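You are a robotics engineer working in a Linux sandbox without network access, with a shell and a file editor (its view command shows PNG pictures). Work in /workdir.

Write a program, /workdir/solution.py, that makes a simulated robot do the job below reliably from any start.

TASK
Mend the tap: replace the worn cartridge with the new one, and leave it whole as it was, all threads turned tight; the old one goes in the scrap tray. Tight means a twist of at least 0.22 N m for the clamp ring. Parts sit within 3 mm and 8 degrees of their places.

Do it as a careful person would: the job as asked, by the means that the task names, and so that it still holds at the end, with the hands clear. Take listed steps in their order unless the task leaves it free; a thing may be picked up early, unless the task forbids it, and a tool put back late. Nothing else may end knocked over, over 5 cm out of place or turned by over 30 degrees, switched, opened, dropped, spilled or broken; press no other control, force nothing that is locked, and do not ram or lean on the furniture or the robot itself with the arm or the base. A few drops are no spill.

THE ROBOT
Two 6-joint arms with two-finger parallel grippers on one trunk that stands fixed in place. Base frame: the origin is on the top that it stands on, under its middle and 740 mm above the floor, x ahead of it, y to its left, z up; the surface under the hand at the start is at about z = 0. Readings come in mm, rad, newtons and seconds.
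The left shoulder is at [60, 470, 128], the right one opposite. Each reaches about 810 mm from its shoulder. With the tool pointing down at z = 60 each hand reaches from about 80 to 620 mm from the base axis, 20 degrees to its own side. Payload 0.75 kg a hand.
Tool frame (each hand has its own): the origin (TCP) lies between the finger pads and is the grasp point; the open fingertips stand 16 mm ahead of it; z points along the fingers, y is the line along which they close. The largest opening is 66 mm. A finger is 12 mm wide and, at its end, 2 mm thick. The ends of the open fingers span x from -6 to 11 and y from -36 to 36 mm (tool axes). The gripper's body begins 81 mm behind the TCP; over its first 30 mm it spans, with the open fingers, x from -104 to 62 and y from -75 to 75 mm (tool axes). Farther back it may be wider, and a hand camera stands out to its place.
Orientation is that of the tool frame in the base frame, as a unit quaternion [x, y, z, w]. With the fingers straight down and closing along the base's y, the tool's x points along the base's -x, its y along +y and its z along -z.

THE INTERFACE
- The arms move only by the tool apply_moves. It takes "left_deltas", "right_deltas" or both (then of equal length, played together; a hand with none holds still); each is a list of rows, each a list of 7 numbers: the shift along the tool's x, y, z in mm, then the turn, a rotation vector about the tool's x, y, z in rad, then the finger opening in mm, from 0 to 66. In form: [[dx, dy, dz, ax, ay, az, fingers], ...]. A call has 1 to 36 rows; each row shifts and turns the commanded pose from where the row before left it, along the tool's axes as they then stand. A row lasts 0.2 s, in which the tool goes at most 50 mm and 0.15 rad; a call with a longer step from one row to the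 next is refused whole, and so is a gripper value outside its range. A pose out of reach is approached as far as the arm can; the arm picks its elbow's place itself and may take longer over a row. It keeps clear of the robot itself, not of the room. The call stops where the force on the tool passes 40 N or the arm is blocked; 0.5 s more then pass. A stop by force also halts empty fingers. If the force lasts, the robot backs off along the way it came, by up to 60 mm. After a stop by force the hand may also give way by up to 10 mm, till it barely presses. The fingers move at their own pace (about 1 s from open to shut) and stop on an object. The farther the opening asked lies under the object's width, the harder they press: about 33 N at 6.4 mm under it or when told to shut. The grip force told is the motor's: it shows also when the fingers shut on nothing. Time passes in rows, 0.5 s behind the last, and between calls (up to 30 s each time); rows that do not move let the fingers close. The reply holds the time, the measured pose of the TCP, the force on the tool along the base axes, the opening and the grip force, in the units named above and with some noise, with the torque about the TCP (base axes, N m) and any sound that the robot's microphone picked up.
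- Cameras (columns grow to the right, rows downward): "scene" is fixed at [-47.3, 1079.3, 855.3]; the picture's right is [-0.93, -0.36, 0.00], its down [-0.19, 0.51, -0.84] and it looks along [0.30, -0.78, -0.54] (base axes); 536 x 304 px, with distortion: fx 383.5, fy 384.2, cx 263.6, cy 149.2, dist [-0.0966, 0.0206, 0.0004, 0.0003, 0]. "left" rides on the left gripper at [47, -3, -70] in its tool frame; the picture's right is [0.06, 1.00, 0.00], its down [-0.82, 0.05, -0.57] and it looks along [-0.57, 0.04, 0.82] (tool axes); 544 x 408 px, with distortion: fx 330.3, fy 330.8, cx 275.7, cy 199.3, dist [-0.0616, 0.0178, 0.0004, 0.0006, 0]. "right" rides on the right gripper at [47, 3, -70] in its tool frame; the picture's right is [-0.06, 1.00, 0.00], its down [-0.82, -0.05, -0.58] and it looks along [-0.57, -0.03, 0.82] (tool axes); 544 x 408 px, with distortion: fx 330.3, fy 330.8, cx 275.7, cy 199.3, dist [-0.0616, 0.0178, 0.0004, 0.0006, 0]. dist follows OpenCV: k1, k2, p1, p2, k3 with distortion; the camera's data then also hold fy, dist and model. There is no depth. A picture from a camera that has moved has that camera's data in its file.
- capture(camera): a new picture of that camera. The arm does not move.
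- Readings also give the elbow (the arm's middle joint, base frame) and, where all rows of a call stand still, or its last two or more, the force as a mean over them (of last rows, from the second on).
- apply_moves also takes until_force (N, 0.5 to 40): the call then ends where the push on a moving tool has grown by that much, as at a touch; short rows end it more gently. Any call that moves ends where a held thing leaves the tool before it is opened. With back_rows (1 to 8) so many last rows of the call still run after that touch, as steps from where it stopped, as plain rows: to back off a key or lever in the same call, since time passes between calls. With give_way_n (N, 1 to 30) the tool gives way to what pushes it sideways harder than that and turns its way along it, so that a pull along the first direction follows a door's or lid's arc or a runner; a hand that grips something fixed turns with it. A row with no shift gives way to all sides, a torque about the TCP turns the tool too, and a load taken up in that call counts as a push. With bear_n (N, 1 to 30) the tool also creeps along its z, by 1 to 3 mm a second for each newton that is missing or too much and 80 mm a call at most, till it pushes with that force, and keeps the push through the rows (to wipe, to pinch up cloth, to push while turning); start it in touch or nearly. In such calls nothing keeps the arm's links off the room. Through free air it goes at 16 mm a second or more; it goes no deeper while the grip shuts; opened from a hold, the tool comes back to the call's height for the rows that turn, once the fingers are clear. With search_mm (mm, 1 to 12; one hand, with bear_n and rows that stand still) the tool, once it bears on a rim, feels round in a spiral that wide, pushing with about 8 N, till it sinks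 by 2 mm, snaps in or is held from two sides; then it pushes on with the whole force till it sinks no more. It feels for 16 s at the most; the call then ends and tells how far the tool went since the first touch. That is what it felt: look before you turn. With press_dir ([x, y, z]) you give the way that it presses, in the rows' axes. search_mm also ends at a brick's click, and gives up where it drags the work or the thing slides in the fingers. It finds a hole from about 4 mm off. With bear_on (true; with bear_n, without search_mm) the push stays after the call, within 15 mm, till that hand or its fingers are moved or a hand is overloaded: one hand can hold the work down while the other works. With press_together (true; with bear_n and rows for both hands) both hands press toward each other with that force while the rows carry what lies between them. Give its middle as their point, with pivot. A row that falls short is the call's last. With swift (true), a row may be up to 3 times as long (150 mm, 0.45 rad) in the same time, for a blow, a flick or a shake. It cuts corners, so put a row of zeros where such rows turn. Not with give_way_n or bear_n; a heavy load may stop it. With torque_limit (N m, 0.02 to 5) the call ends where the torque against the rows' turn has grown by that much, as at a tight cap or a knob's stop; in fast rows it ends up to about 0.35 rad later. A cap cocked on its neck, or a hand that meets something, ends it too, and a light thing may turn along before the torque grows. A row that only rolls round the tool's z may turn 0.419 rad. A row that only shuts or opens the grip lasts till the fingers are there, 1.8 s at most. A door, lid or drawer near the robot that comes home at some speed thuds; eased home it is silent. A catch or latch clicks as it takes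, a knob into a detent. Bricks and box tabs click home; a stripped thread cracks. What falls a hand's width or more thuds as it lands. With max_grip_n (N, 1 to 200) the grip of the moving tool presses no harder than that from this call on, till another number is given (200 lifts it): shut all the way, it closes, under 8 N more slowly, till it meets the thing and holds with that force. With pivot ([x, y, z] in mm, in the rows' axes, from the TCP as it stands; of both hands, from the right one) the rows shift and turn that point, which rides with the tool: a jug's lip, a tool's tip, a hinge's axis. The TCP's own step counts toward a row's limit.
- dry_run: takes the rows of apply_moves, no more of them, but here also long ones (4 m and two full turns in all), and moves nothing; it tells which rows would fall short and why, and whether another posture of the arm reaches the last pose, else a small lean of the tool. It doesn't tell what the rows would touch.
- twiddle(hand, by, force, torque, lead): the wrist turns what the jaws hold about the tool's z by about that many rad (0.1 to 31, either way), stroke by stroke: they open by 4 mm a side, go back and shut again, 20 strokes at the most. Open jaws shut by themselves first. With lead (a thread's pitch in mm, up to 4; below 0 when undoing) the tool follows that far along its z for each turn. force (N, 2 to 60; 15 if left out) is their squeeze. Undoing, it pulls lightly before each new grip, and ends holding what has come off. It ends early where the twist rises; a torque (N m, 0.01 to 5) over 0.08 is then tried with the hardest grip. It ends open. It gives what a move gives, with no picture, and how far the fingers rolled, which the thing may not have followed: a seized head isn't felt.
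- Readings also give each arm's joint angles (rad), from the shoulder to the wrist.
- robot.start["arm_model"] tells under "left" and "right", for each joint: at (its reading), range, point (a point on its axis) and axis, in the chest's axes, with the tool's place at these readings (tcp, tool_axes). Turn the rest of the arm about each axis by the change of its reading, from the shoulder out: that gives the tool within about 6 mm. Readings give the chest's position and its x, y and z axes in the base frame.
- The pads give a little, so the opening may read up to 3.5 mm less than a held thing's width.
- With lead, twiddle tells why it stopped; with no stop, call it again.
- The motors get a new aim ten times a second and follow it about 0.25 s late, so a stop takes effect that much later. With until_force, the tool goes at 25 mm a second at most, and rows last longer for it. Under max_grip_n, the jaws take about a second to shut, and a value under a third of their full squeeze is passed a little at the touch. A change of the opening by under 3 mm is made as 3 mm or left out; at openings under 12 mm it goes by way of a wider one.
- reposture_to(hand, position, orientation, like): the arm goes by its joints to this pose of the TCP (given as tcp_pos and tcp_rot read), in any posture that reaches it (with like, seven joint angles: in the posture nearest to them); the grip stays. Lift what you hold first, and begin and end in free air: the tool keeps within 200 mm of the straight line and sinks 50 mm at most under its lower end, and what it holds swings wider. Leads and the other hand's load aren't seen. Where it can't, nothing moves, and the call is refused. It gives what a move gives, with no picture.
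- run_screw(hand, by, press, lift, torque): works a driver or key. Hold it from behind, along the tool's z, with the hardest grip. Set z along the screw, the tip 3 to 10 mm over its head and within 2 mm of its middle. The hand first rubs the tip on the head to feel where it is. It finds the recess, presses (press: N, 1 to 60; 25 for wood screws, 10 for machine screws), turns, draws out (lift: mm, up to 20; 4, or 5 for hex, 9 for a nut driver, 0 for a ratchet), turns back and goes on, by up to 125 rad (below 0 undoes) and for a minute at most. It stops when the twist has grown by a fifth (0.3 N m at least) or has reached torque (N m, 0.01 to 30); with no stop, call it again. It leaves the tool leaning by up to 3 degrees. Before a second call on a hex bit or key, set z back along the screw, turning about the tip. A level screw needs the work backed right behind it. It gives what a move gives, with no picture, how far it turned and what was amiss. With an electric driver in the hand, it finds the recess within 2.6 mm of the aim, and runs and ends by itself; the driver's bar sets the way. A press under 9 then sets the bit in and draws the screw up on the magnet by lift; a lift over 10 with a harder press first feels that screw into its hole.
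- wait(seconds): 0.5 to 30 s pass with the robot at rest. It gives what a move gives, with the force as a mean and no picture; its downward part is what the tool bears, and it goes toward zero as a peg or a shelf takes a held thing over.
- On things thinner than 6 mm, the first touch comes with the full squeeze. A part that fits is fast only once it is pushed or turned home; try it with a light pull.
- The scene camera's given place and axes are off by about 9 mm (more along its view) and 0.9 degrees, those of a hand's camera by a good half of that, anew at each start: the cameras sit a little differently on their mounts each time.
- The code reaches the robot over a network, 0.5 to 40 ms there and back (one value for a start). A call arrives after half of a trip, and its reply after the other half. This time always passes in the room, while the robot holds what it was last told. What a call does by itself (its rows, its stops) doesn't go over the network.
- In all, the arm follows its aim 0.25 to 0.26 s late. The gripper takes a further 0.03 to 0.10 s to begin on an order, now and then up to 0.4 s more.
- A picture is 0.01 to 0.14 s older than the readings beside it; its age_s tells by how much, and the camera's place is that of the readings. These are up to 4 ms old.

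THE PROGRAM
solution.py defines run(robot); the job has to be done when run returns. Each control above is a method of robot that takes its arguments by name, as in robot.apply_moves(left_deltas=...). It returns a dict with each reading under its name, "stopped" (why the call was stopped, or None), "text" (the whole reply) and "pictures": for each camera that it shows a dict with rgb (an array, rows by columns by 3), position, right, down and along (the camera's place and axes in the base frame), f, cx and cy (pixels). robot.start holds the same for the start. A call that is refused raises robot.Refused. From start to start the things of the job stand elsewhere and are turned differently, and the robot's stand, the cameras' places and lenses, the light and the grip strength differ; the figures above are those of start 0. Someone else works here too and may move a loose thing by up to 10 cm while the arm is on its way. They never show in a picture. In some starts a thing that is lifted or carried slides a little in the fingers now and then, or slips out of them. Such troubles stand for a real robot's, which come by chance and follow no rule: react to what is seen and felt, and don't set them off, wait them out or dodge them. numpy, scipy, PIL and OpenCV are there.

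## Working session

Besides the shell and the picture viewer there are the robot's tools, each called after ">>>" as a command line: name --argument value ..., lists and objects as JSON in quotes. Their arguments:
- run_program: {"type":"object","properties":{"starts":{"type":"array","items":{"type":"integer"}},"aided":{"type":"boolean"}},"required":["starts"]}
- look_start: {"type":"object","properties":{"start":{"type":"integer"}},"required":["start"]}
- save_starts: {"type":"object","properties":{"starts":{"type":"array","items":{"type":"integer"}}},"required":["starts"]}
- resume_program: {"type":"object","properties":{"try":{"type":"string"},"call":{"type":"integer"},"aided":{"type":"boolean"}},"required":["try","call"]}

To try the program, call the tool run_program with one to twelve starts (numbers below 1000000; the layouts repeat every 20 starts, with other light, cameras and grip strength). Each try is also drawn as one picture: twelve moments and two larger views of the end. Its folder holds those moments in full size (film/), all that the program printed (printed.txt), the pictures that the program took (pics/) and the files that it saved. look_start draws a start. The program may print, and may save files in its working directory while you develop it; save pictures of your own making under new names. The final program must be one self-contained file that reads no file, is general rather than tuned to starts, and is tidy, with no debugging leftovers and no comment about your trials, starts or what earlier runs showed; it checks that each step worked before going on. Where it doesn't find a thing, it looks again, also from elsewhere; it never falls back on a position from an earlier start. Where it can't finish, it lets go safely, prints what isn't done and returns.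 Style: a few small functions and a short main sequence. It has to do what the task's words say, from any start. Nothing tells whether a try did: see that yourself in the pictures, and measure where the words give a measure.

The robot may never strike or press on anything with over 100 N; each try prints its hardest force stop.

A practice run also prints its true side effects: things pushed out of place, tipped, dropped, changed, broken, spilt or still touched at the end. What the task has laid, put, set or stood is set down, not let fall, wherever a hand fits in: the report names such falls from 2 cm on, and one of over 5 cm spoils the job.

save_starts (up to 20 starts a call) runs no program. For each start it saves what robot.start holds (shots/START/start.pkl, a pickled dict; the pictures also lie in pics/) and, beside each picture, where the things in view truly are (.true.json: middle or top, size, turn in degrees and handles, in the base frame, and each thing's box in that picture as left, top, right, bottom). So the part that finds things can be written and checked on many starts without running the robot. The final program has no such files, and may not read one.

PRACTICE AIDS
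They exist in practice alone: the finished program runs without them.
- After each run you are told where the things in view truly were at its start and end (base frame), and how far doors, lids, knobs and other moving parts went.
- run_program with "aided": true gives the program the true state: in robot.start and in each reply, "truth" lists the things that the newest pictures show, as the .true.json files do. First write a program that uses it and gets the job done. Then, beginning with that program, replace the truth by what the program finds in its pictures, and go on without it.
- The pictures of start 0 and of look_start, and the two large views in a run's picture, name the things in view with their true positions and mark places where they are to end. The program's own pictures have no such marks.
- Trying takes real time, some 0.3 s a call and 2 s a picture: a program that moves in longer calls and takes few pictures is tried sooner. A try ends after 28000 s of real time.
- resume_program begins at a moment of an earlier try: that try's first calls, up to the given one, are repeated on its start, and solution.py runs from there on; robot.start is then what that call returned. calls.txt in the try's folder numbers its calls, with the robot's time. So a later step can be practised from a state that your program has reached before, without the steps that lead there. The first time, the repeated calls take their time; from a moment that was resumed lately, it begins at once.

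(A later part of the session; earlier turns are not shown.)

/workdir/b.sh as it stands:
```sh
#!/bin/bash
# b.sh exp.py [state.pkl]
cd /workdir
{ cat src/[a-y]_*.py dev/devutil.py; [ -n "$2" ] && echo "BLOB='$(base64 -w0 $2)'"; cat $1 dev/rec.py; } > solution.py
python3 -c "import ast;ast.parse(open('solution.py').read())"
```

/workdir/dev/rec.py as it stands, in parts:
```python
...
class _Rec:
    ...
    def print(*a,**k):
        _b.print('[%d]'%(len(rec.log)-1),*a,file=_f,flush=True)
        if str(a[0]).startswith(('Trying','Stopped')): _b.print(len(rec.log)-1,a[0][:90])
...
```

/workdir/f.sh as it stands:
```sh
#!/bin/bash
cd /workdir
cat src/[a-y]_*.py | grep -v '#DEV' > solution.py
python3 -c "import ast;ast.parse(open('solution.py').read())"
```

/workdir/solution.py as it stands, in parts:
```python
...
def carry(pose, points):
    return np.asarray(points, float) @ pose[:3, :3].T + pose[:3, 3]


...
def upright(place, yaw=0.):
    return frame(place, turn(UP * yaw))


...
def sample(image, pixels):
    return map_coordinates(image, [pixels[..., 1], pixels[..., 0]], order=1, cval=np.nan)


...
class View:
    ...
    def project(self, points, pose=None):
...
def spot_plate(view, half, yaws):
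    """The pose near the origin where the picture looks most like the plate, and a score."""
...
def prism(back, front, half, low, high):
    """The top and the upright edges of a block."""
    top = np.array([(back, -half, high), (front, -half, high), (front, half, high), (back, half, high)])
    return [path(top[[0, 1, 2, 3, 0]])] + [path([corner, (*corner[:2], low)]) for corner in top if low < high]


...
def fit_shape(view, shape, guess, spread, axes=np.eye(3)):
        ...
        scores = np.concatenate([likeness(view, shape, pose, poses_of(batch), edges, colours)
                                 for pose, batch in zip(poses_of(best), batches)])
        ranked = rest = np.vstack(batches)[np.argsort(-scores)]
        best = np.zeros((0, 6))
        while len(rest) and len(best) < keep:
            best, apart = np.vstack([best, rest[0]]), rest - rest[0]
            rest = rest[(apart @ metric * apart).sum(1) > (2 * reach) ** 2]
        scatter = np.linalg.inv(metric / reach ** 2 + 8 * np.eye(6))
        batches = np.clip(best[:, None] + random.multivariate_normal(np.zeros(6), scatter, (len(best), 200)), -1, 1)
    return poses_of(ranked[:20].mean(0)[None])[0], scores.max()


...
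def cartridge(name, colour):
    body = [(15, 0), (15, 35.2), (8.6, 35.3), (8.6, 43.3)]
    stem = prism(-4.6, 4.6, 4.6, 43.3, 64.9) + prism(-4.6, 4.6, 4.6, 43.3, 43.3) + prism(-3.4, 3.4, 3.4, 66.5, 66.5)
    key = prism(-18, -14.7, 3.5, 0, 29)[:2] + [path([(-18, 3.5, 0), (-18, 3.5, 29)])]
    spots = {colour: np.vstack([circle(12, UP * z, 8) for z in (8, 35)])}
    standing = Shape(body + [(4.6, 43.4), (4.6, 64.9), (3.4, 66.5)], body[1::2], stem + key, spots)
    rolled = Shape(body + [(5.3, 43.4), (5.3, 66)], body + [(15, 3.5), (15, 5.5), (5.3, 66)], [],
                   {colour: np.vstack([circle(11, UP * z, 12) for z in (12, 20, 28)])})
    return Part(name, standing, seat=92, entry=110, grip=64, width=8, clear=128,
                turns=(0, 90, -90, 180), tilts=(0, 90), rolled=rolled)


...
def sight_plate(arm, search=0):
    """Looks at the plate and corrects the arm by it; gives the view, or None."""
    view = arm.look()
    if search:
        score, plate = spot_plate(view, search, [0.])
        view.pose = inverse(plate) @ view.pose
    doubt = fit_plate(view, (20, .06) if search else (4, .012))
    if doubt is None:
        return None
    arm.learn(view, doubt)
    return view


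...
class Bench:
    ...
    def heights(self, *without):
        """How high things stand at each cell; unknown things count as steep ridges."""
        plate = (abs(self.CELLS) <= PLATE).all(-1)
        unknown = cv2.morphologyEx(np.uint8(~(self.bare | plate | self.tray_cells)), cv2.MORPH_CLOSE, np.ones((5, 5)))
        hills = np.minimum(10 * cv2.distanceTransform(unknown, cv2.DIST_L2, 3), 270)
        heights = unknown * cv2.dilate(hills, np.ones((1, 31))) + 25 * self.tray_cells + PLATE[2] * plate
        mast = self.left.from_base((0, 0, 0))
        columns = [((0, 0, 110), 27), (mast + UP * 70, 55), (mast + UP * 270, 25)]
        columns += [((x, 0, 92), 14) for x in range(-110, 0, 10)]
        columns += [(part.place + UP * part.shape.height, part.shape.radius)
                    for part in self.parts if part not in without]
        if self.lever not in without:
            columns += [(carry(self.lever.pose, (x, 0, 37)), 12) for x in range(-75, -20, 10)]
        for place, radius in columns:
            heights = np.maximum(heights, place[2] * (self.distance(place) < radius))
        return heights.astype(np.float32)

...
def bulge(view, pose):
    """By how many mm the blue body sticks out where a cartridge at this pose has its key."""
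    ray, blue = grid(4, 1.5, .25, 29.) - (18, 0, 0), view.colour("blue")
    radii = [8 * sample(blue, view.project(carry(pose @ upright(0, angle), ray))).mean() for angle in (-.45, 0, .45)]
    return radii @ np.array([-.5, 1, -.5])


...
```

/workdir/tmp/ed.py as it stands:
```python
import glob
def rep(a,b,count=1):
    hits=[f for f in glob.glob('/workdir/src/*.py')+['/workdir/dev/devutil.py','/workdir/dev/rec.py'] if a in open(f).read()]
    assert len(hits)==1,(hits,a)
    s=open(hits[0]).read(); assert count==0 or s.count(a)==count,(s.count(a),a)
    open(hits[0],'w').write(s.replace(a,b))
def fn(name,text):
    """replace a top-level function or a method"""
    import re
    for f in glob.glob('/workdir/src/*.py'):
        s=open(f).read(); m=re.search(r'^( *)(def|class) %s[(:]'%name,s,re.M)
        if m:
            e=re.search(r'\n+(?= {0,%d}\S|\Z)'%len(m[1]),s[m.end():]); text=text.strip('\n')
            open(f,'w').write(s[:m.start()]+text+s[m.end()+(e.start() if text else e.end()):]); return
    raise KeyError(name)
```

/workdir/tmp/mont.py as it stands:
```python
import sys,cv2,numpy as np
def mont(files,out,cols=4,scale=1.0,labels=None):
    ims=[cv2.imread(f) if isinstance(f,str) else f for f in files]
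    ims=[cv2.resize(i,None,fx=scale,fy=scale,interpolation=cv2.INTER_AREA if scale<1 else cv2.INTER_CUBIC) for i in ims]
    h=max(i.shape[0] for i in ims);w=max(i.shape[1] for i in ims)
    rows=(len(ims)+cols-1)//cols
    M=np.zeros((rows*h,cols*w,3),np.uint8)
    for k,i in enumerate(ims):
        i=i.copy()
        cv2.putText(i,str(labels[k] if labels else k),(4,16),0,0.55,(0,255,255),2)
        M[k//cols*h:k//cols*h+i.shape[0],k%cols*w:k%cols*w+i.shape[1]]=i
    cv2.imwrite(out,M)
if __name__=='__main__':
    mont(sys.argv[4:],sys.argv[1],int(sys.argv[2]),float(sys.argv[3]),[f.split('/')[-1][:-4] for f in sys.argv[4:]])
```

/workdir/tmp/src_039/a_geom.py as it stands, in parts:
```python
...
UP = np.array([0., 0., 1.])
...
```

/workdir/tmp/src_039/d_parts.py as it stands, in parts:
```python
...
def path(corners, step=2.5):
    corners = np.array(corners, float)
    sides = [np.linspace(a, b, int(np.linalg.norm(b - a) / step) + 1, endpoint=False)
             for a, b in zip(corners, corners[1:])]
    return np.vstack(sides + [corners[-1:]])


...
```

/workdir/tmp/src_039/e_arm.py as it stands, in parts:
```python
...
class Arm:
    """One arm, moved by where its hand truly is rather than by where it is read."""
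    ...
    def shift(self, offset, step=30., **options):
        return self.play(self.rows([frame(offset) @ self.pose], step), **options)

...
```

```bash
cd /workdir/tmp && cat > e44.py <<'EOF'
from ed import *
rep('''        score, plate = spot_plate(view, search, [0.])
''','''        plate = spot_plate(view, search, [0.])[1]
''')
rep('''        batches = np.clip(best[:, None] + random.multivariate_normal(np.zeros(6), scatter, (len(best), 200)), -1, 1)
''','''        jitter = random.multivariate_normal(np.zeros(6), scatter, (len(best), 200))
        batches = np.clip(best[:, None] + jitter, -1, 1)
''')
rep('''    stem = prism(-4.6, 4.6, 4.6, 43.3, 64.9) + prism(-4.6, 4.6, 4.6, 43.3, 43.3) + prism(-3.4, 3.4, 3.4, 66.5, 66.5)
''','''    stem = (prism(-4.6, 4.6, 4.6, 43.3, 64.9) + prism(-4.6, 4.6, 4.6, 43.3, 43.3)
            + prism(-3.4, 3.4, 3.4, 66.5, 66.5))
''')
rep('''        unknown = cv2.morphologyEx(np.uint8(~(self.bare | plate | self.tray_cells)), cv2.MORPH_CLOSE, np.ones((5, 5)))
''','''        known = self.bare | plate | self.tray_cells
        unknown = cv2.morphologyEx(np.uint8(~known), cv2.MORPH_CLOSE, np.ones((5, 5)))
''')
rep('''    radii = [8 * sample(blue, view.project(carry(pose @ upright(0, angle), ray))).mean() for angle in (-.45, 0, .45)]
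''','''    radii = [8 * sample(blue, view.project(carry(pose @ upright(0, angle), ray))).mean()
             for angle in (-.45, 0, .45)]
''')
EOF
python3 e44.py && cd .. && ./f.sh && awk 'length>115 {print FNR": "length}' solution.py; md5sum solution.py
```

```text
d8e716c27be86c147aa2286df7f1a41e  solution.py
```

>>> run_program --starts '[2011,3052,4093,5134,6175,7216,8257,9298,10339,11380,12421,13462]'

```text
start 2011: the program ran to its end; ended at 873 s after 502 calls; force stops 0; side effects: none; picture: runs/042_start2011/film.png
truly, at the start (base frame, mm): new cartridge middle [207.0, -163.0, 33.0], turned 180.0 degrees; tap lever middle [170.0, 0.0, 157.0], turned -90.0 degrees; chrome shroud middle [200.0, 0.0, 115.0], turned -90.0 degrees; scrap tray top [39.0, -234.0, 4.0], turned 12.0 degrees; leaflet middle [390.0, 172.0, 133.0], turned -86.0 degrees; scrap tray middle [39.0, -234.0, 13.0], turned 12.0 degrees
truly, at the end (base frame, mm): tap lever middle [170.0, -1.0, 158.0], turned -88.0 degrees; chrome shroud middle [200.0, 0.0, 115.0], turned -90.0 degrees; worn cartridge middle [42.0, -240.0, 37.0], turned 29.0 degrees; scrap tray top [39.0, -234.0, 4.0], turned 12.0 degrees; leaflet middle [390.0, 172.0, 133.0], turned -86.0 degrees; scrap tray middle [39.0, -234.0, 13.0], turned 12.0 degrees
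Trying again: the shroud is slipping from the fingers.
The tap is mended.

start 3052: the program ran to its end; ended at 910 s after 501 calls; force stops 0; side effects: none; picture: runs/042_start3052/film.png
truly, at the start (base frame, mm): new cartridge middle [72.0, 73.0, 33.0], turned -47.0 degrees; tap lever middle [270.0, 100.0, 157.0], turned -90.0 degrees; chrome shroud middle [300.0, 100.0, 115.0], turned -90.0 degrees; scrap tray top [166.0, -186.0, 4.0], turned -70.0 degrees; leaflet middle [466.0, 373.0, 133.0], turned -82.0 degrees; scrap tray middle [166.0, -186.0, 13.0], turned -70.0 degrees
truly, at the end (base frame, mm): tap lever middle [270.0, 100.0, 157.0], turned -90.0 degrees; chrome shroud middle [300.0, 100.0, 115.0], turned -90.0 degrees; worn cartridge middle [168.0, -187.0, 37.0], turned -90.0 degrees; scrap tray top [166.0, -186.0, 4.0], turned -70.0 degrees; scrap tray middle [166.0, -186.0, 13.0], turned -70.0 degrees; leaflet middle [471.0, 374.0, 133.0], turned -81.0 degrees
Trying again: the lever is slipping from the fingers.
Trying again: the lever is nowhere to be seen.
Trying again: the lever is nowhere to be seen.
The tap is mended.

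start 4093: the program ran to its end; ended at 759 s after 428 calls; force stops 0; side effects: none; picture: runs/042_start4093/film.png
truly, at the start (base frame, mm): new cartridge middle [275.0, 117.0, 33.0], turned 7.0 degrees; tap lever middle [270.0, 0.0, 157.0], turned -90.0 degrees; chrome shroud middle [300.0, 0.0, 115.0], turned -90.0 degrees; scrap tray top [193.0, -197.0, 4.0], turned -51.0 degrees; scrap tray middle [193.0, -197.0, 13.0], turned -51.0 degrees; leaflet middle [547.0, 147.0, 133.0], turned -97.0 degrees
truly, at the end (base frame, mm): tap lever middle [270.0, 0.0, 157.0], turned -90.0 degrees; chrome shroud middle [300.0, 0.0, 115.0], turned -93.0 degrees; worn cartridge middle [191.0, -197.0, 37.0], turned -90.0 degrees; scrap tray top [193.0, -197.0, 4.0], turned -51.0 degrees; scrap tray middle [193.0, -197.0, 13.0], turned -51.0 degrees; leaflet middle [547.0, 147.0, 133.0], turned -97.0 degrees
The tap is mended.

start 5134: the program ran to its end; ended at 809 s after 459 calls; force stops 0; side effects: none; picture: runs/042_start5134/film.png
truly, at the start (base frame, mm): new cartridge middle [137.0, -153.0, 33.0], turned 92.0 degrees; tap lever middle [220.0, 100.0, 157.0], turned -90.0 degrees; chrome shroud middle [250.0, 100.0, 115.0], turned -90.0 degrees; scrap tray top [272.0, -130.0, 4.0], turned -54.0 degrees; leaflet middle [390.0, 371.0, 133.0], turned -73.0 degrees
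truly, at the end (base frame, mm): tap lever middle [220.0, 100.0, 157.0], turned -89.0 degrees; chrome shroud middle [250.0, 100.0, 115.0], turned -90.0 degrees; worn cartridge middle [271.0, -133.0, 37.0], turned -89.0 degrees; scrap tray top [272.0, -130.0, 4.0], turned -54.0 degrees; leaflet middle [390.0, 371.0, 133.0], turned -73.0 degrees; scrap tray middle [272.0, -130.0, 13.0], turned -54.0 degrees
The tap is mended.

start 6175: the program ran to its end; ended at 731 s after 429 calls; force stops 0; side effects: none; picture: runs/042_start6175/film.png
truly, at the start (base frame, mm): new cartridge middle [245.0, -54.0, 33.0], turned -175.0 degrees; tap lever middle [220.0, 100.0, 157.0], turned -90.0 degrees; chrome shroud middle [250.0, 100.0, 115.0], turned -90.0 degrees; scrap tray top [89.0, -135.0, 4.0], turned -100.0 degrees; leaflet middle [448.0, 249.0, 133.0], turned -91.0 degrees
truly, at the end (base frame, mm): tap lever middle [220.0, 100.0, 157.0], turned -90.0 degrees; chrome shroud middle [250.0, 100.0, 115.0], turned -87.0 degrees; worn cartridge middle [92.0, -137.0, 37.0], turned -60.0 degrees; scrap tray top [89.0, -135.0, 4.0], turned -100.0 degrees; leaflet middle [448.0, 249.0, 133.0], turned -91.0 degrees; scrap tray middle [89.0, -135.0, 13.0], turned -100.0 degrees
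The tap is mended.

start 7216: the program ran to its end; ended at 768 s after 453 calls; force stops 0; side effects: none; picture: runs/042_start7216/film.png
truly, at the start (base frame, mm): new cartridge middle [153.0, -130.0, 33.0], turned -9.0 degrees; tap lever middle [320.0, 100.0, 157.0], turned -90.0 degrees; chrome shroud middle [350.0, 100.0, 115.0], turned -90.0 degrees; scrap tray top [297.0, -129.0, 4.0], turned -146.0 degrees; scrap tray middle [297.0, -129.0, 13.0], turned -146.0 degrees; leaflet middle [527.0, 296.0, 133.0], turned -93.0 degrees
truly, at the end (base frame, mm): tap lever middle [320.0, 100.0, 157.0], turned -88.0 degrees; chrome shroud middle [350.0, 100.0, 115.0], turned -90.0 degrees; worn cartridge middle [300.0, -132.0, 37.0], turned -89.0 degrees; scrap tray top [297.0, -129.0, 4.0], turned -146.0 degrees; scrap tray middle [297.0, -129.0, 13.0], turned -146.0 degrees; leaflet middle [527.0, 296.0, 133.0], turned -93.0 degrees
The tap is mended.

start 8257: the program ran to its end; ended at 736 s after 439 calls; force stops 0; side effects: none; picture: runs/042_start8257/film.png
truly, at the start (base frame, mm): new cartridge middle [140.0, -182.0, 33.0], turned -96.0 degrees; tap lever middle [220.0, 50.0, 157.0], turned -90.0 degrees; chrome shroud middle [250.0, 50.0, 115.0], turned -90.0 degrees; scrap tray top [292.0, -161.0, 4.0], turned -64.0 degrees; scrap tray middle [292.0, -161.0, 13.0], turned -64.0 degrees; leaflet middle [528.0, 250.0, 133.0], turned -105.0 degrees
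truly, at the end (base frame, mm): tap lever middle [220.0, 50.0, 157.0], turned -89.0 degrees; chrome shroud middle [250.0, 50.0, 115.0], turned -93.0 degrees; worn cartridge middle [289.0, -162.0, 37.0], turned -89.0 degrees; scrap tray top [292.0, -161.0, 4.0], turned -64.0 degrees; scrap tray middle [292.0, -161.0, 13.0], turned -64.0 degrees; leaflet middle [528.0, 250.0, 133.0], turned -105.0 degrees
The tap is mended.

start 9298: the program ran to its end; ended at 689 s after 412 calls; force stops 0; side effects: none; picture: runs/042_start9298/film.png
truly, at the start (base frame, mm): new cartridge middle [251.0, -18.0, 33.0], turned -36.0 degrees; tap lever middle [220.0, 100.0, 157.0], turned -90.0 degrees; chrome shroud middle [250.0, 100.0, 115.0], turned -90.0 degrees; scrap tray top [186.0, -130.0, 4.0], turned -59.0 degrees; scrap tray middle [186.0, -130.0, 13.0], turned -59.0 degrees; leaflet middle [470.0, 373.0, 133.0], turned -77.0 degrees
truly, at the end (base frame, mm): tap lever middle [220.0, 100.0, 157.0], turned -91.0 degrees; chrome shroud middle [250.0, 100.0, 115.0], turned -91.0 degrees; worn cartridge middle [189.0, -133.0, 37.0], turned -90.0 degrees; scrap tray top [186.0, -130.0, 4.0], turned -59.0 degrees; scrap tray middle [186.0, -130.0, 13.0], turned -59.0 degrees; leaflet middle [470.0, 373.0, 133.0], turned -77.0 degrees
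The tap is mended.

start 10339: the program ran to its end; ended at 822 s after 474 calls; force stops 0; side effects: none; picture: runs/042_start10339/film.png
truly, at the start (base frame, mm): new cartridge middle [293.0, -78.0, 33.0], turned 125.0 degrees; tap lever middle [270.0, 100.0, 157.0], turned -90.0 degrees; chrome shroud middle [300.0, 100.0, 115.0], turned -90.0 degrees; scrap tray top [143.0, -126.0, 4.0], turned -53.0 degrees; scrap tray middle [143.0, -126.0, 13.0], turned -53.0 degrees; leaflet middle [565.0, 325.0, 133.0], turned -86.0 degrees
truly, at the end (base frame, mm): tap lever middle [270.0, 100.0, 157.0], turned -89.0 degrees; chrome shroud middle [300.0, 100.0, 115.0], turned -89.0 degrees; worn cartridge middle [145.0, -131.0, 37.0], turned -90.0 degrees; scrap tray top [143.0, -126.0, 4.0], turned -53.0 degrees; scrap tray middle [143.0, -126.0, 13.0], turned -53.0 degrees; leaflet middle [565.0, 325.0, 133.0], turned -86.0 degrees
The tap is mended.

start 11380: the program ran to its end; ended at 820 s after 460 calls; force stops 0; side effects: none; picture: runs/042_start11380/film.png
truly, at the start (base frame, mm): new cartridge middle [324.0, -30.0, 33.0], turned 45.0 degrees; tap lever middle [320.0, 100.0, 157.0], turned -90.0 degrees; chrome shroud middle [350.0, 100.0, 115.0], turned -90.0 degrees; scrap tray top [197.0, -61.0, 4.0], turned -176.0 degrees; leaflet middle [562.0, 222.0, 133.0], turned -95.0 degrees; scrap tray middle [197.0, -61.0, 13.0], turned -176.0 degrees
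truly, at the end (base frame, mm): tap lever middle [320.0, 100.0, 157.0], turned -90.0 degrees; chrome shroud middle [350.0, 100.0, 115.0], turned -90.0 degrees; worn cartridge middle [202.0, -65.0, 37.0], turned -90.0 degrees; scrap tray top [197.0, -61.0, 4.0], turned -176.0 degrees; scrap tray middle [197.0, -61.0, 13.0], turned -176.0 degrees; leaflet middle [562.0, 222.0, 133.0], turned -95.0 degrees
The tap is mended.

start 12421: the program ran to its end; ended at 607 s after 416 calls; force stops 0; side effects: none; picture: runs/042_start12421/film.png
truly, at the start (base frame, mm): new cartridge middle [292.0, -30.0, 33.0], turned 141.0 degrees; tap lever middle [270.0, 100.0, 157.0], turned -90.0 degrees; chrome shroud middle [300.0, 100.0, 115.0], turned -90.0 degrees; scrap tray top [145.0, -19.0, 4.0], turned -69.0 degrees; leaflet middle [630.0, 228.0, 133.0], turned -93.0 degrees
truly, at the end (base frame, mm): new cartridge middle [299.0, 100.0, 125.0], turned -89.0 degrees; tap lever middle [126.0, 203.0, 18.0], turned -89.0 degrees; clamp ring middle [323.0, 248.0, 22.0], turned -133.0 degrees; chrome shroud middle [162.0, 293.0, 23.0], turned -60.0 degrees; worn cartridge middle [145.0, -18.0, 37.0], turned -120.0 degrees; scrap tray top [145.0, -19.0, 4.0], turned -69.0 degrees; scrap tray middle [145.0, -19.0, 13.0], turned -69.0 degrees; leaflet middle [630.0, 228.0, 133.0], turned -93.0 degrees
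Trying again: the ring is slipping from the fingers.
Trying again: the lever stood too close to the ring.
Trying again: the shroud stood too close to the ring.
Trying again: the left arm did not get there: it fell short.
Trying again: the left arm did not get there: it fell short.
Trying again: the left arm did not get there: it fell short.
Trying again: the left arm did not get there: it fell short.
Trying again: the left arm did not get there: it fell short.
Trying again: the left arm did not get there: it fell short.
Stopped, as the ring could not be brought to its place. Not done: screw the clamp ring tight; refit the shroud; refit the lever; check the scrap tray
While clearing the left hand: the left arm did not get there: it fell short.

start 13462: the program ran to its end; ended at 752 s after 437 calls; force stops 0; side effects: none; picture: runs/042_start13462/film.png
truly, at the start (base frame, mm): new cartridge middle [171.0, -132.0, 33.0], turned 35.0 degrees; tap lever middle [170.0, 0.0, 157.0], turned -90.0 degrees; chrome shroud middle [200.0, 0.0, 115.0], turned -90.0 degrees; scrap tray top [117.0, -246.0, 4.0], turned 43.0 degrees; leaflet middle [474.0, 275.0, 133.0], turned -77.0 degrees; scrap tray middle [117.0, -246.0, 13.0], turned 43.0 degrees
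truly, at the end (base frame, mm): tap lever middle [170.0, 0.0, 157.0], turned -89.0 degrees; chrome shroud middle [200.0, 0.0, 115.0], turned -90.0 degrees; worn cartridge middle [117.0, -246.0, 37.0], turned -89.0 degrees; scrap tray top [117.0, -246.0, 4.0], turned 43.0 degrees; scrap tray middle [117.0, -246.0, 13.0], turned 43.0 degrees; leaflet middle [474.0, 275.0, 133.0], turned -77.0 degrees
The tap is mended.
```

View /workdir/runs/042_start12421/film.png

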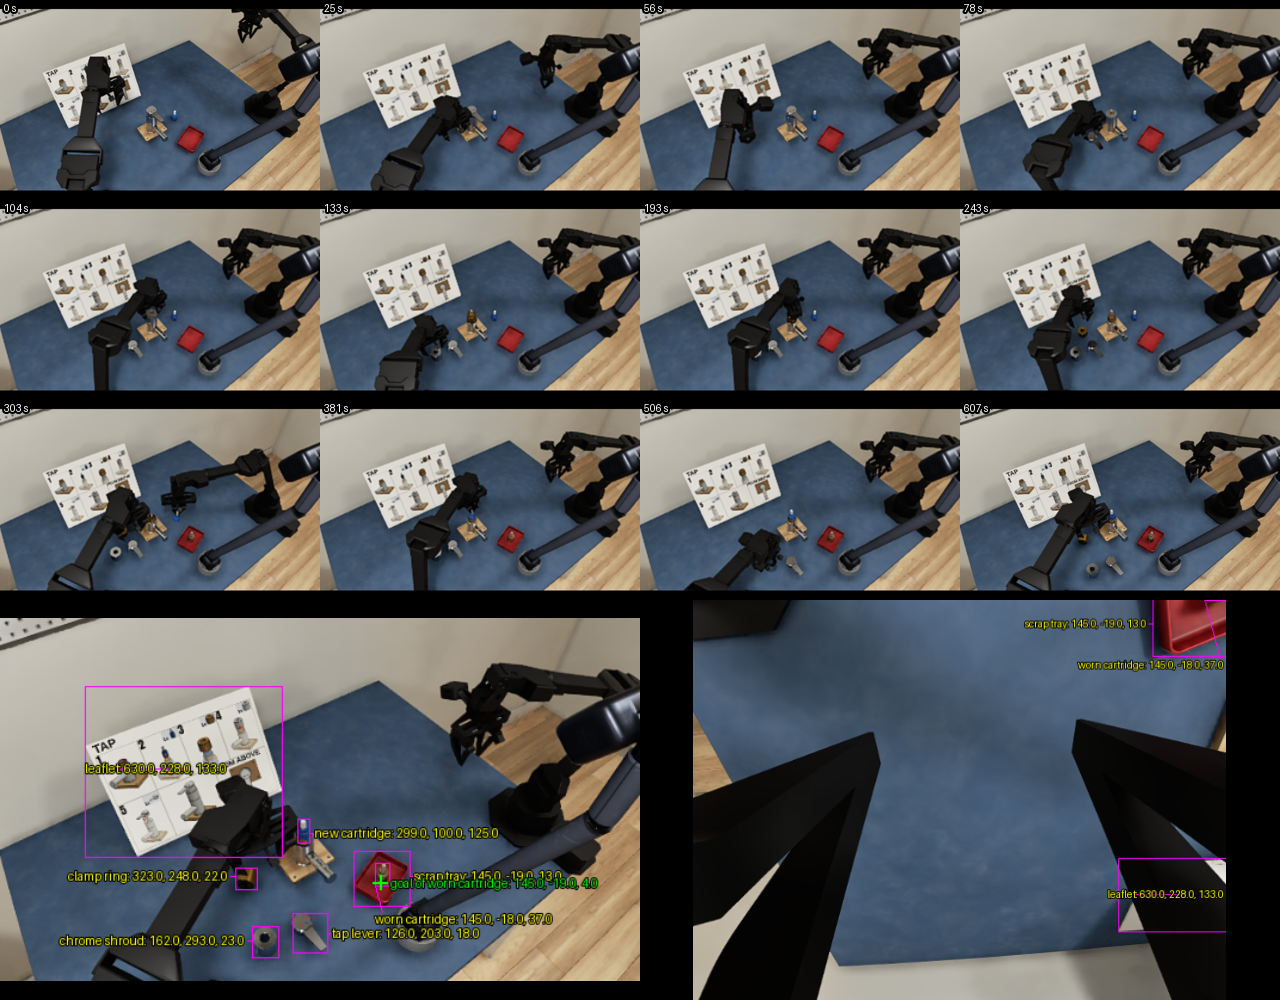

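```bash
cd /workdir && cp solution.py tmp/solution_042.py; ls runs/042_start12421; tail -32 runs/042_start12421/calls.txt; ls runs/042_start12421/pics | tail -8; cat runs/042_start12421/pics/$(ls runs/042_start12421/pics | grep json | tail -1); cat dev/data.py
```

```text
calls.txt
film
film.png
pics
printed.txt
solution.py
385 578.5 s apply_moves
386 579.2 s apply_moves
387 579.9 s apply_moves
388 580.6 s apply_moves
389 581.5 s apply_moves
390 582.4 s apply_moves
391 583.1 s apply_moves
392 583.8 s apply_moves
393 584.6 s apply_moves
394 585.5 s apply_moves
395 586.4 s apply_moves
396 587.1 s apply_moves
397 587.8 s apply_moves
398 588.5 s apply_moves
399 589.4 s apply_moves
400 590.3 s apply_moves
401 591.0 s apply_moves
402 591.8 s apply_moves
403 592.5 s apply_moves
404 593.4 s apply_moves
405 594.3 s apply_moves
406 595.2 s apply_moves
407 596.1 s apply_moves
408 597.1 s apply_moves
409 598.0 s apply_moves
410 599.1 s apply_moves
411 601.2 s apply_moves
412 602.2 s apply_moves
413 602.9 s apply_moves
414 603.6 s apply_moves
415 604.4 s apply_moves
416 607.3 s apply_moves
394_left.json
394_left.png
400_left.json
400_left.png
403_left.json
403_left.png
405_left.json
405_left.png
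{"position": [250.3, 300.9, 51.6], "right": [0.658, 0.7524, -0.0286], "down": [0.2264, -0.1614, 0.9606], "along": [0.7182, -0.6386, -0.2766], "f": 330.3, "cx": 275.7, "cy": 199.3, "fy": 330.8, "dist": [-0.0616, 0.0178, 0.0004, 0.0006, 0], "model": "radial", "age_s": 0.039}import pickle,glob,cv2,numpy as np,sys,os,json
sys.path.insert(0,'/workdir/tmp')
from mont import mont
from scipy.spatial.transform import Rotation as Rot
np.set_printoptions(precision=2, suppress=True, linewidth=170)
def load(run):
    d=glob.glob(f'/workdir/runs/{run}')[0] if not os.path.exists(run) else run
    log=pickle.load(open(d+'/log.pkl','rb'))
    files=sorted([f for f in glob.glob(d+'/pics/*.png') if not os.path.basename(f).startswith('000_')],key=lambda f:int(os.path.basename(f).split('_')[0]))
    ncap=sum(1 for l in log if l[0]=='capture')
    files=files[len(files)-ncap:]
    out=[];last=log[0][2];k=0
    for i,(n,kw,r) in enumerate(log):
        if 'left_tcp_pos' in r: last=r
        if n=='capture':
            c=kw['camera'];p=dict(r['pictures'][c]);p['rgb']=cv2.imread(files[k])[:,:,::-1].copy();p['file']=files[k];k+=1
            assert c in p['file'],(c,p['file'])
            p['cam']=c;p['read']=last;p['truth']=r.get('truth');p['call']=i
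            out.append(p)
    return log,out
def thing(truth,name):
    for t in truth or []:
        if t['name']==name and 'centre' in t: return t
```

```bash
cd /workdir && sed -n 362,386p runs/042_start12421/calls.txt; cat > dev/probe.py <<'EOF'
def run(robot):
    print(robot.start['text'])
    a=Arm(robot,'left')
    print(a.reading)
    for d in ((0,0,30),(30,0,0),(-30,0,0),(0,30,0),(0,-30,0)):
        r=robot.dry_run(left_deltas=[[float(x) for x in a.reading[:3,:3].T@d]+[0,0,0,66]]); print(d,r['text'])
    a.shift(UP*30); print(a.reply['text'])
EOF
./b.sh dev/probe.py
```

```text
362 560.5 s apply_moves
363 561.5 s apply_moves
364 562.2 s apply_moves
365 563.0 s apply_moves
366 563.7 s apply_moves
367 564.4 s apply_moves
368 565.1 s apply_moves
369 565.9 s apply_moves
370 566.8 s apply_moves
371 567.7 s apply_moves
372 568.4 s apply_moves
373 569.1 s apply_moves
374 569.8 s apply_moves
375 570.5 s apply_moves
376 571.3 s apply_moves
377 572.0 s apply_moves
378 572.9 s apply_moves
379 573.8 s apply_moves
380 574.5 s apply_moves
381 575.2 s apply_moves
382 576.0 s apply_moves
383 576.7 s apply_moves
384 577.6 s apply_moves
385 578.5 s apply_moves
386 579.2 s apply_moves
```

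>>> resume_program --try "042_start12421" --call 384 --aided true

```text
start 12421: the program ran to its end; ended at 579 s after 6 calls; force stops 0; side effects: none; picture: runs/043_start12421/film.png
truly, at the start (base frame, mm): new cartridge middle [292.0, -30.0, 33.0], turned 141.0 degrees; tap lever middle [270.0, 100.0, 157.0], turned -90.0 degrees; chrome shroud middle [300.0, 100.0, 115.0], turned -90.0 degrees; scrap tray top [145.0, -19.0, 4.0], turned -69.0 degrees; leaflet middle [630.0, 228.0, 133.0], turned -93.0 degrees
truly, at the end (base frame, mm): new cartridge middle [299.0, 100.0, 125.0], turned -89.0 degrees; tap lever middle [126.0, 203.0, 18.0], turned -89.0 degrees; clamp ring middle [321.0, 244.0, 22.0], turned -132.0 degrees; chrome shroud middle [162.0, 293.0, 23.0], turned -60.0 degrees; worn cartridge middle [145.0, -18.0, 37.0], turned -120.0 degrees; scrap tray top [145.0, -19.0, 4.0], turned -69.0 degrees; leaflet middle [630.0, 228.0, 133.0], turned -93.0 degrees; scrap tray middle [145.0, -19.0, 13.0], turned -69.0 degrees
```

```bash
cd /workdir && grep -v '^right\|^chest' runs/043*/dev.txt
```

```text
[0] time_s: 577.6
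left_tcp_pos: [307.8, 250.3, 39.4]
left_tcp_rot: [0.349, 0.878, -0.113, 0.307]
left_contact_force: [5.2, 0.9, -4.4]
left_mean force: [5.7, 1.14, -4.67]
left_ft_torque: [-0.19, -0.09, -0.18]
left_width: 43.3
left_gripper_force: 33.0
left_joint angles: [0.723, -0.12, 0.0, 2.599, 2.374, 0.007, -2.405]
left_elbow: [77.0, 455.0, 433.0]
left joints allow a turn about the tool's z of: [2.269, -6.109]
[0] [[ -0.57   0.68   0.46 307.8 ]
 [  0.54   0.73  -0.41 250.3 ]
 [ -0.62   0.02  -0.79  39.4 ]
 [  0.     0.     0.     1.  ]]
[1] (0, 0, 30) left hand would fall short: row 1 (row 1: the arm can't take that pose from this posture; short by 29.0 mm and 0.0 rad; another posture of the arm reaches the last pose)
[2] (30, 0, 0) every row is in reach
[3] (-30, 0, 0) every row is in reach
[4] (0, 30, 0) every row is in reach
[5] (0, -30, 0) every row is in reach
[6] time_s: 578.9
left_tcp_pos: [307.9, 249.8, 41.0]
left_tcp_rot: [0.353, 0.875, -0.113, 0.31]
left_contact_force: [3.8, -1.5, -2.0]
left_ft_torque: [0.22, 0.09, 0.17]
left_width: 66.0
left_gripper_force: 0.2
left_joint angles: [0.723, -0.124, 0.0, 2.599, 2.372, 0.007, -2.414]
left_elbow: [75.9, 456.0, 433.1]
left hand out of reach, approached as far as the arm can: row 1 (row 1: the arm can't take that pose from this posture; short by 29.0 mm and 0.0 rad)
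left joints allow a turn about the tool's z of: [5.934, -6.109]
```

View /workdir/runs/042_start3052/film.png

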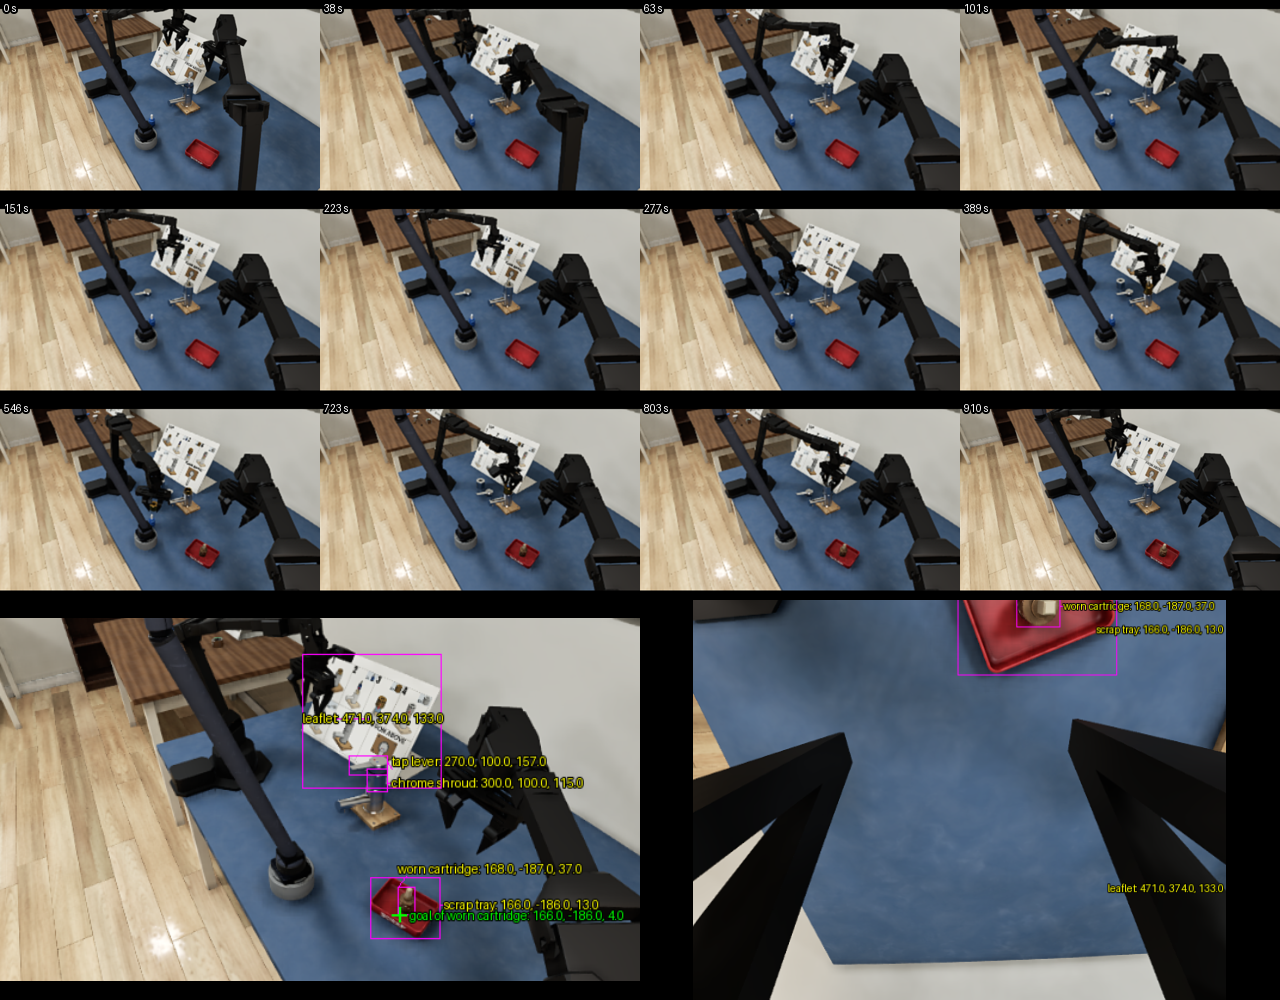

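```bash
cd /workdir && cat tmp/mont.py; cat > tmp/mq.py <<'EOF'
import sys,glob,os,cv2
sys.path.insert(0,'/workdir/tmp')
from mont import mont
# mq.py cols scale run first last   (runs without log.pkl)
d='/workdir/runs/'+sys.argv[3]
calls=[int(l.split()[0]) for l in open(d+'/calls.txt') if l.strip().endswith('capture')]
files=sorted([f for f in glob.glob(d+'/pics/*.png') if not os.path.basename(f).startswith('000_')],key=lambda f:int(os.path.basename(f).split('_')[0]))
assert len(files)==len(calls),(len(files),len(calls))
sel=[(c,f) for c,f in zip(calls,files) if int(sys.argv[4])<=c<=int(sys.argv[5])]
mont([cv2.imread(f) for c,f in sel],'/workdir/tmp/a.png',int(sys.argv[1]),float(sys.argv[2]),[str(c) for c,f in sel])
print(len(sel))
EOF
awk '{if (NR>1 && $2-p>7) print $0, $2-p; p=$2}' runs/042_start3052/calls.txt | head -80 | tr '\n' ';'
```

```text
import sys,cv2,numpy as np
def mont(files,out,cols=4,scale=1.0,labels=None):
    ims=[cv2.imread(f) if isinstance(f,str) else f for f in files]
    ims=[cv2.resize(i,None,fx=scale,fy=scale,interpolation=cv2.INTER_AREA if scale<1 else cv2.INTER_CUBIC) for i in ims]
    h=max(i.shape[0] for i in ims);w=max(i.shape[1] for i in ims)
    rows=(len(ims)+cols-1)//cols
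    M=np.zeros((rows*h,cols*w,3),np.uint8)
    for k,i in enumerate(ims):
        i=i.copy()
        cv2.putText(i,str(labels[k] if labels else k),(4,16),0,0.55,(0,255,255),2)
        M[k//cols*h:k//cols*h+i.shape[0],k%cols*w:k%cols*w+i.shape[1]]=i
    cv2.imwrite(out,M)
if __name__=='__main__':
    mont(sys.argv[4:],sys.argv[1],int(sys.argv[2]),float(sys.argv[3]),[f.split('/')[-1][:-4] for f in sys.argv[4:]])
110 187.0 s apply_moves 7.2;136 262.4 s apply_moves 7.5;296 516.1 s apply_moves 7.6;331 571.6 s apply_moves 7.8;333 579.7 s apply_moves 8.1;335 587.8 s apply_moves 8.1;368 644.6 s apply_moves 7.8;370 652.8 s apply_moves 8.2;372 661.3 s apply_moves 8.4;374 669.7 s apply_moves 8.4;429 778.3 s apply_moves 7.8;431 786.6 s apply_moves 8.3;433 794.9 s apply_moves 8.2;435 803.3 s apply_moves 8.3;475 868.6 s apply_moves 7.7;477 877.3 s apply_moves 8.6;
```

```bash
cd /workdir && python3 tmp/mq.py 6 0.42 042_start3052 64 142
```

```text
36
```

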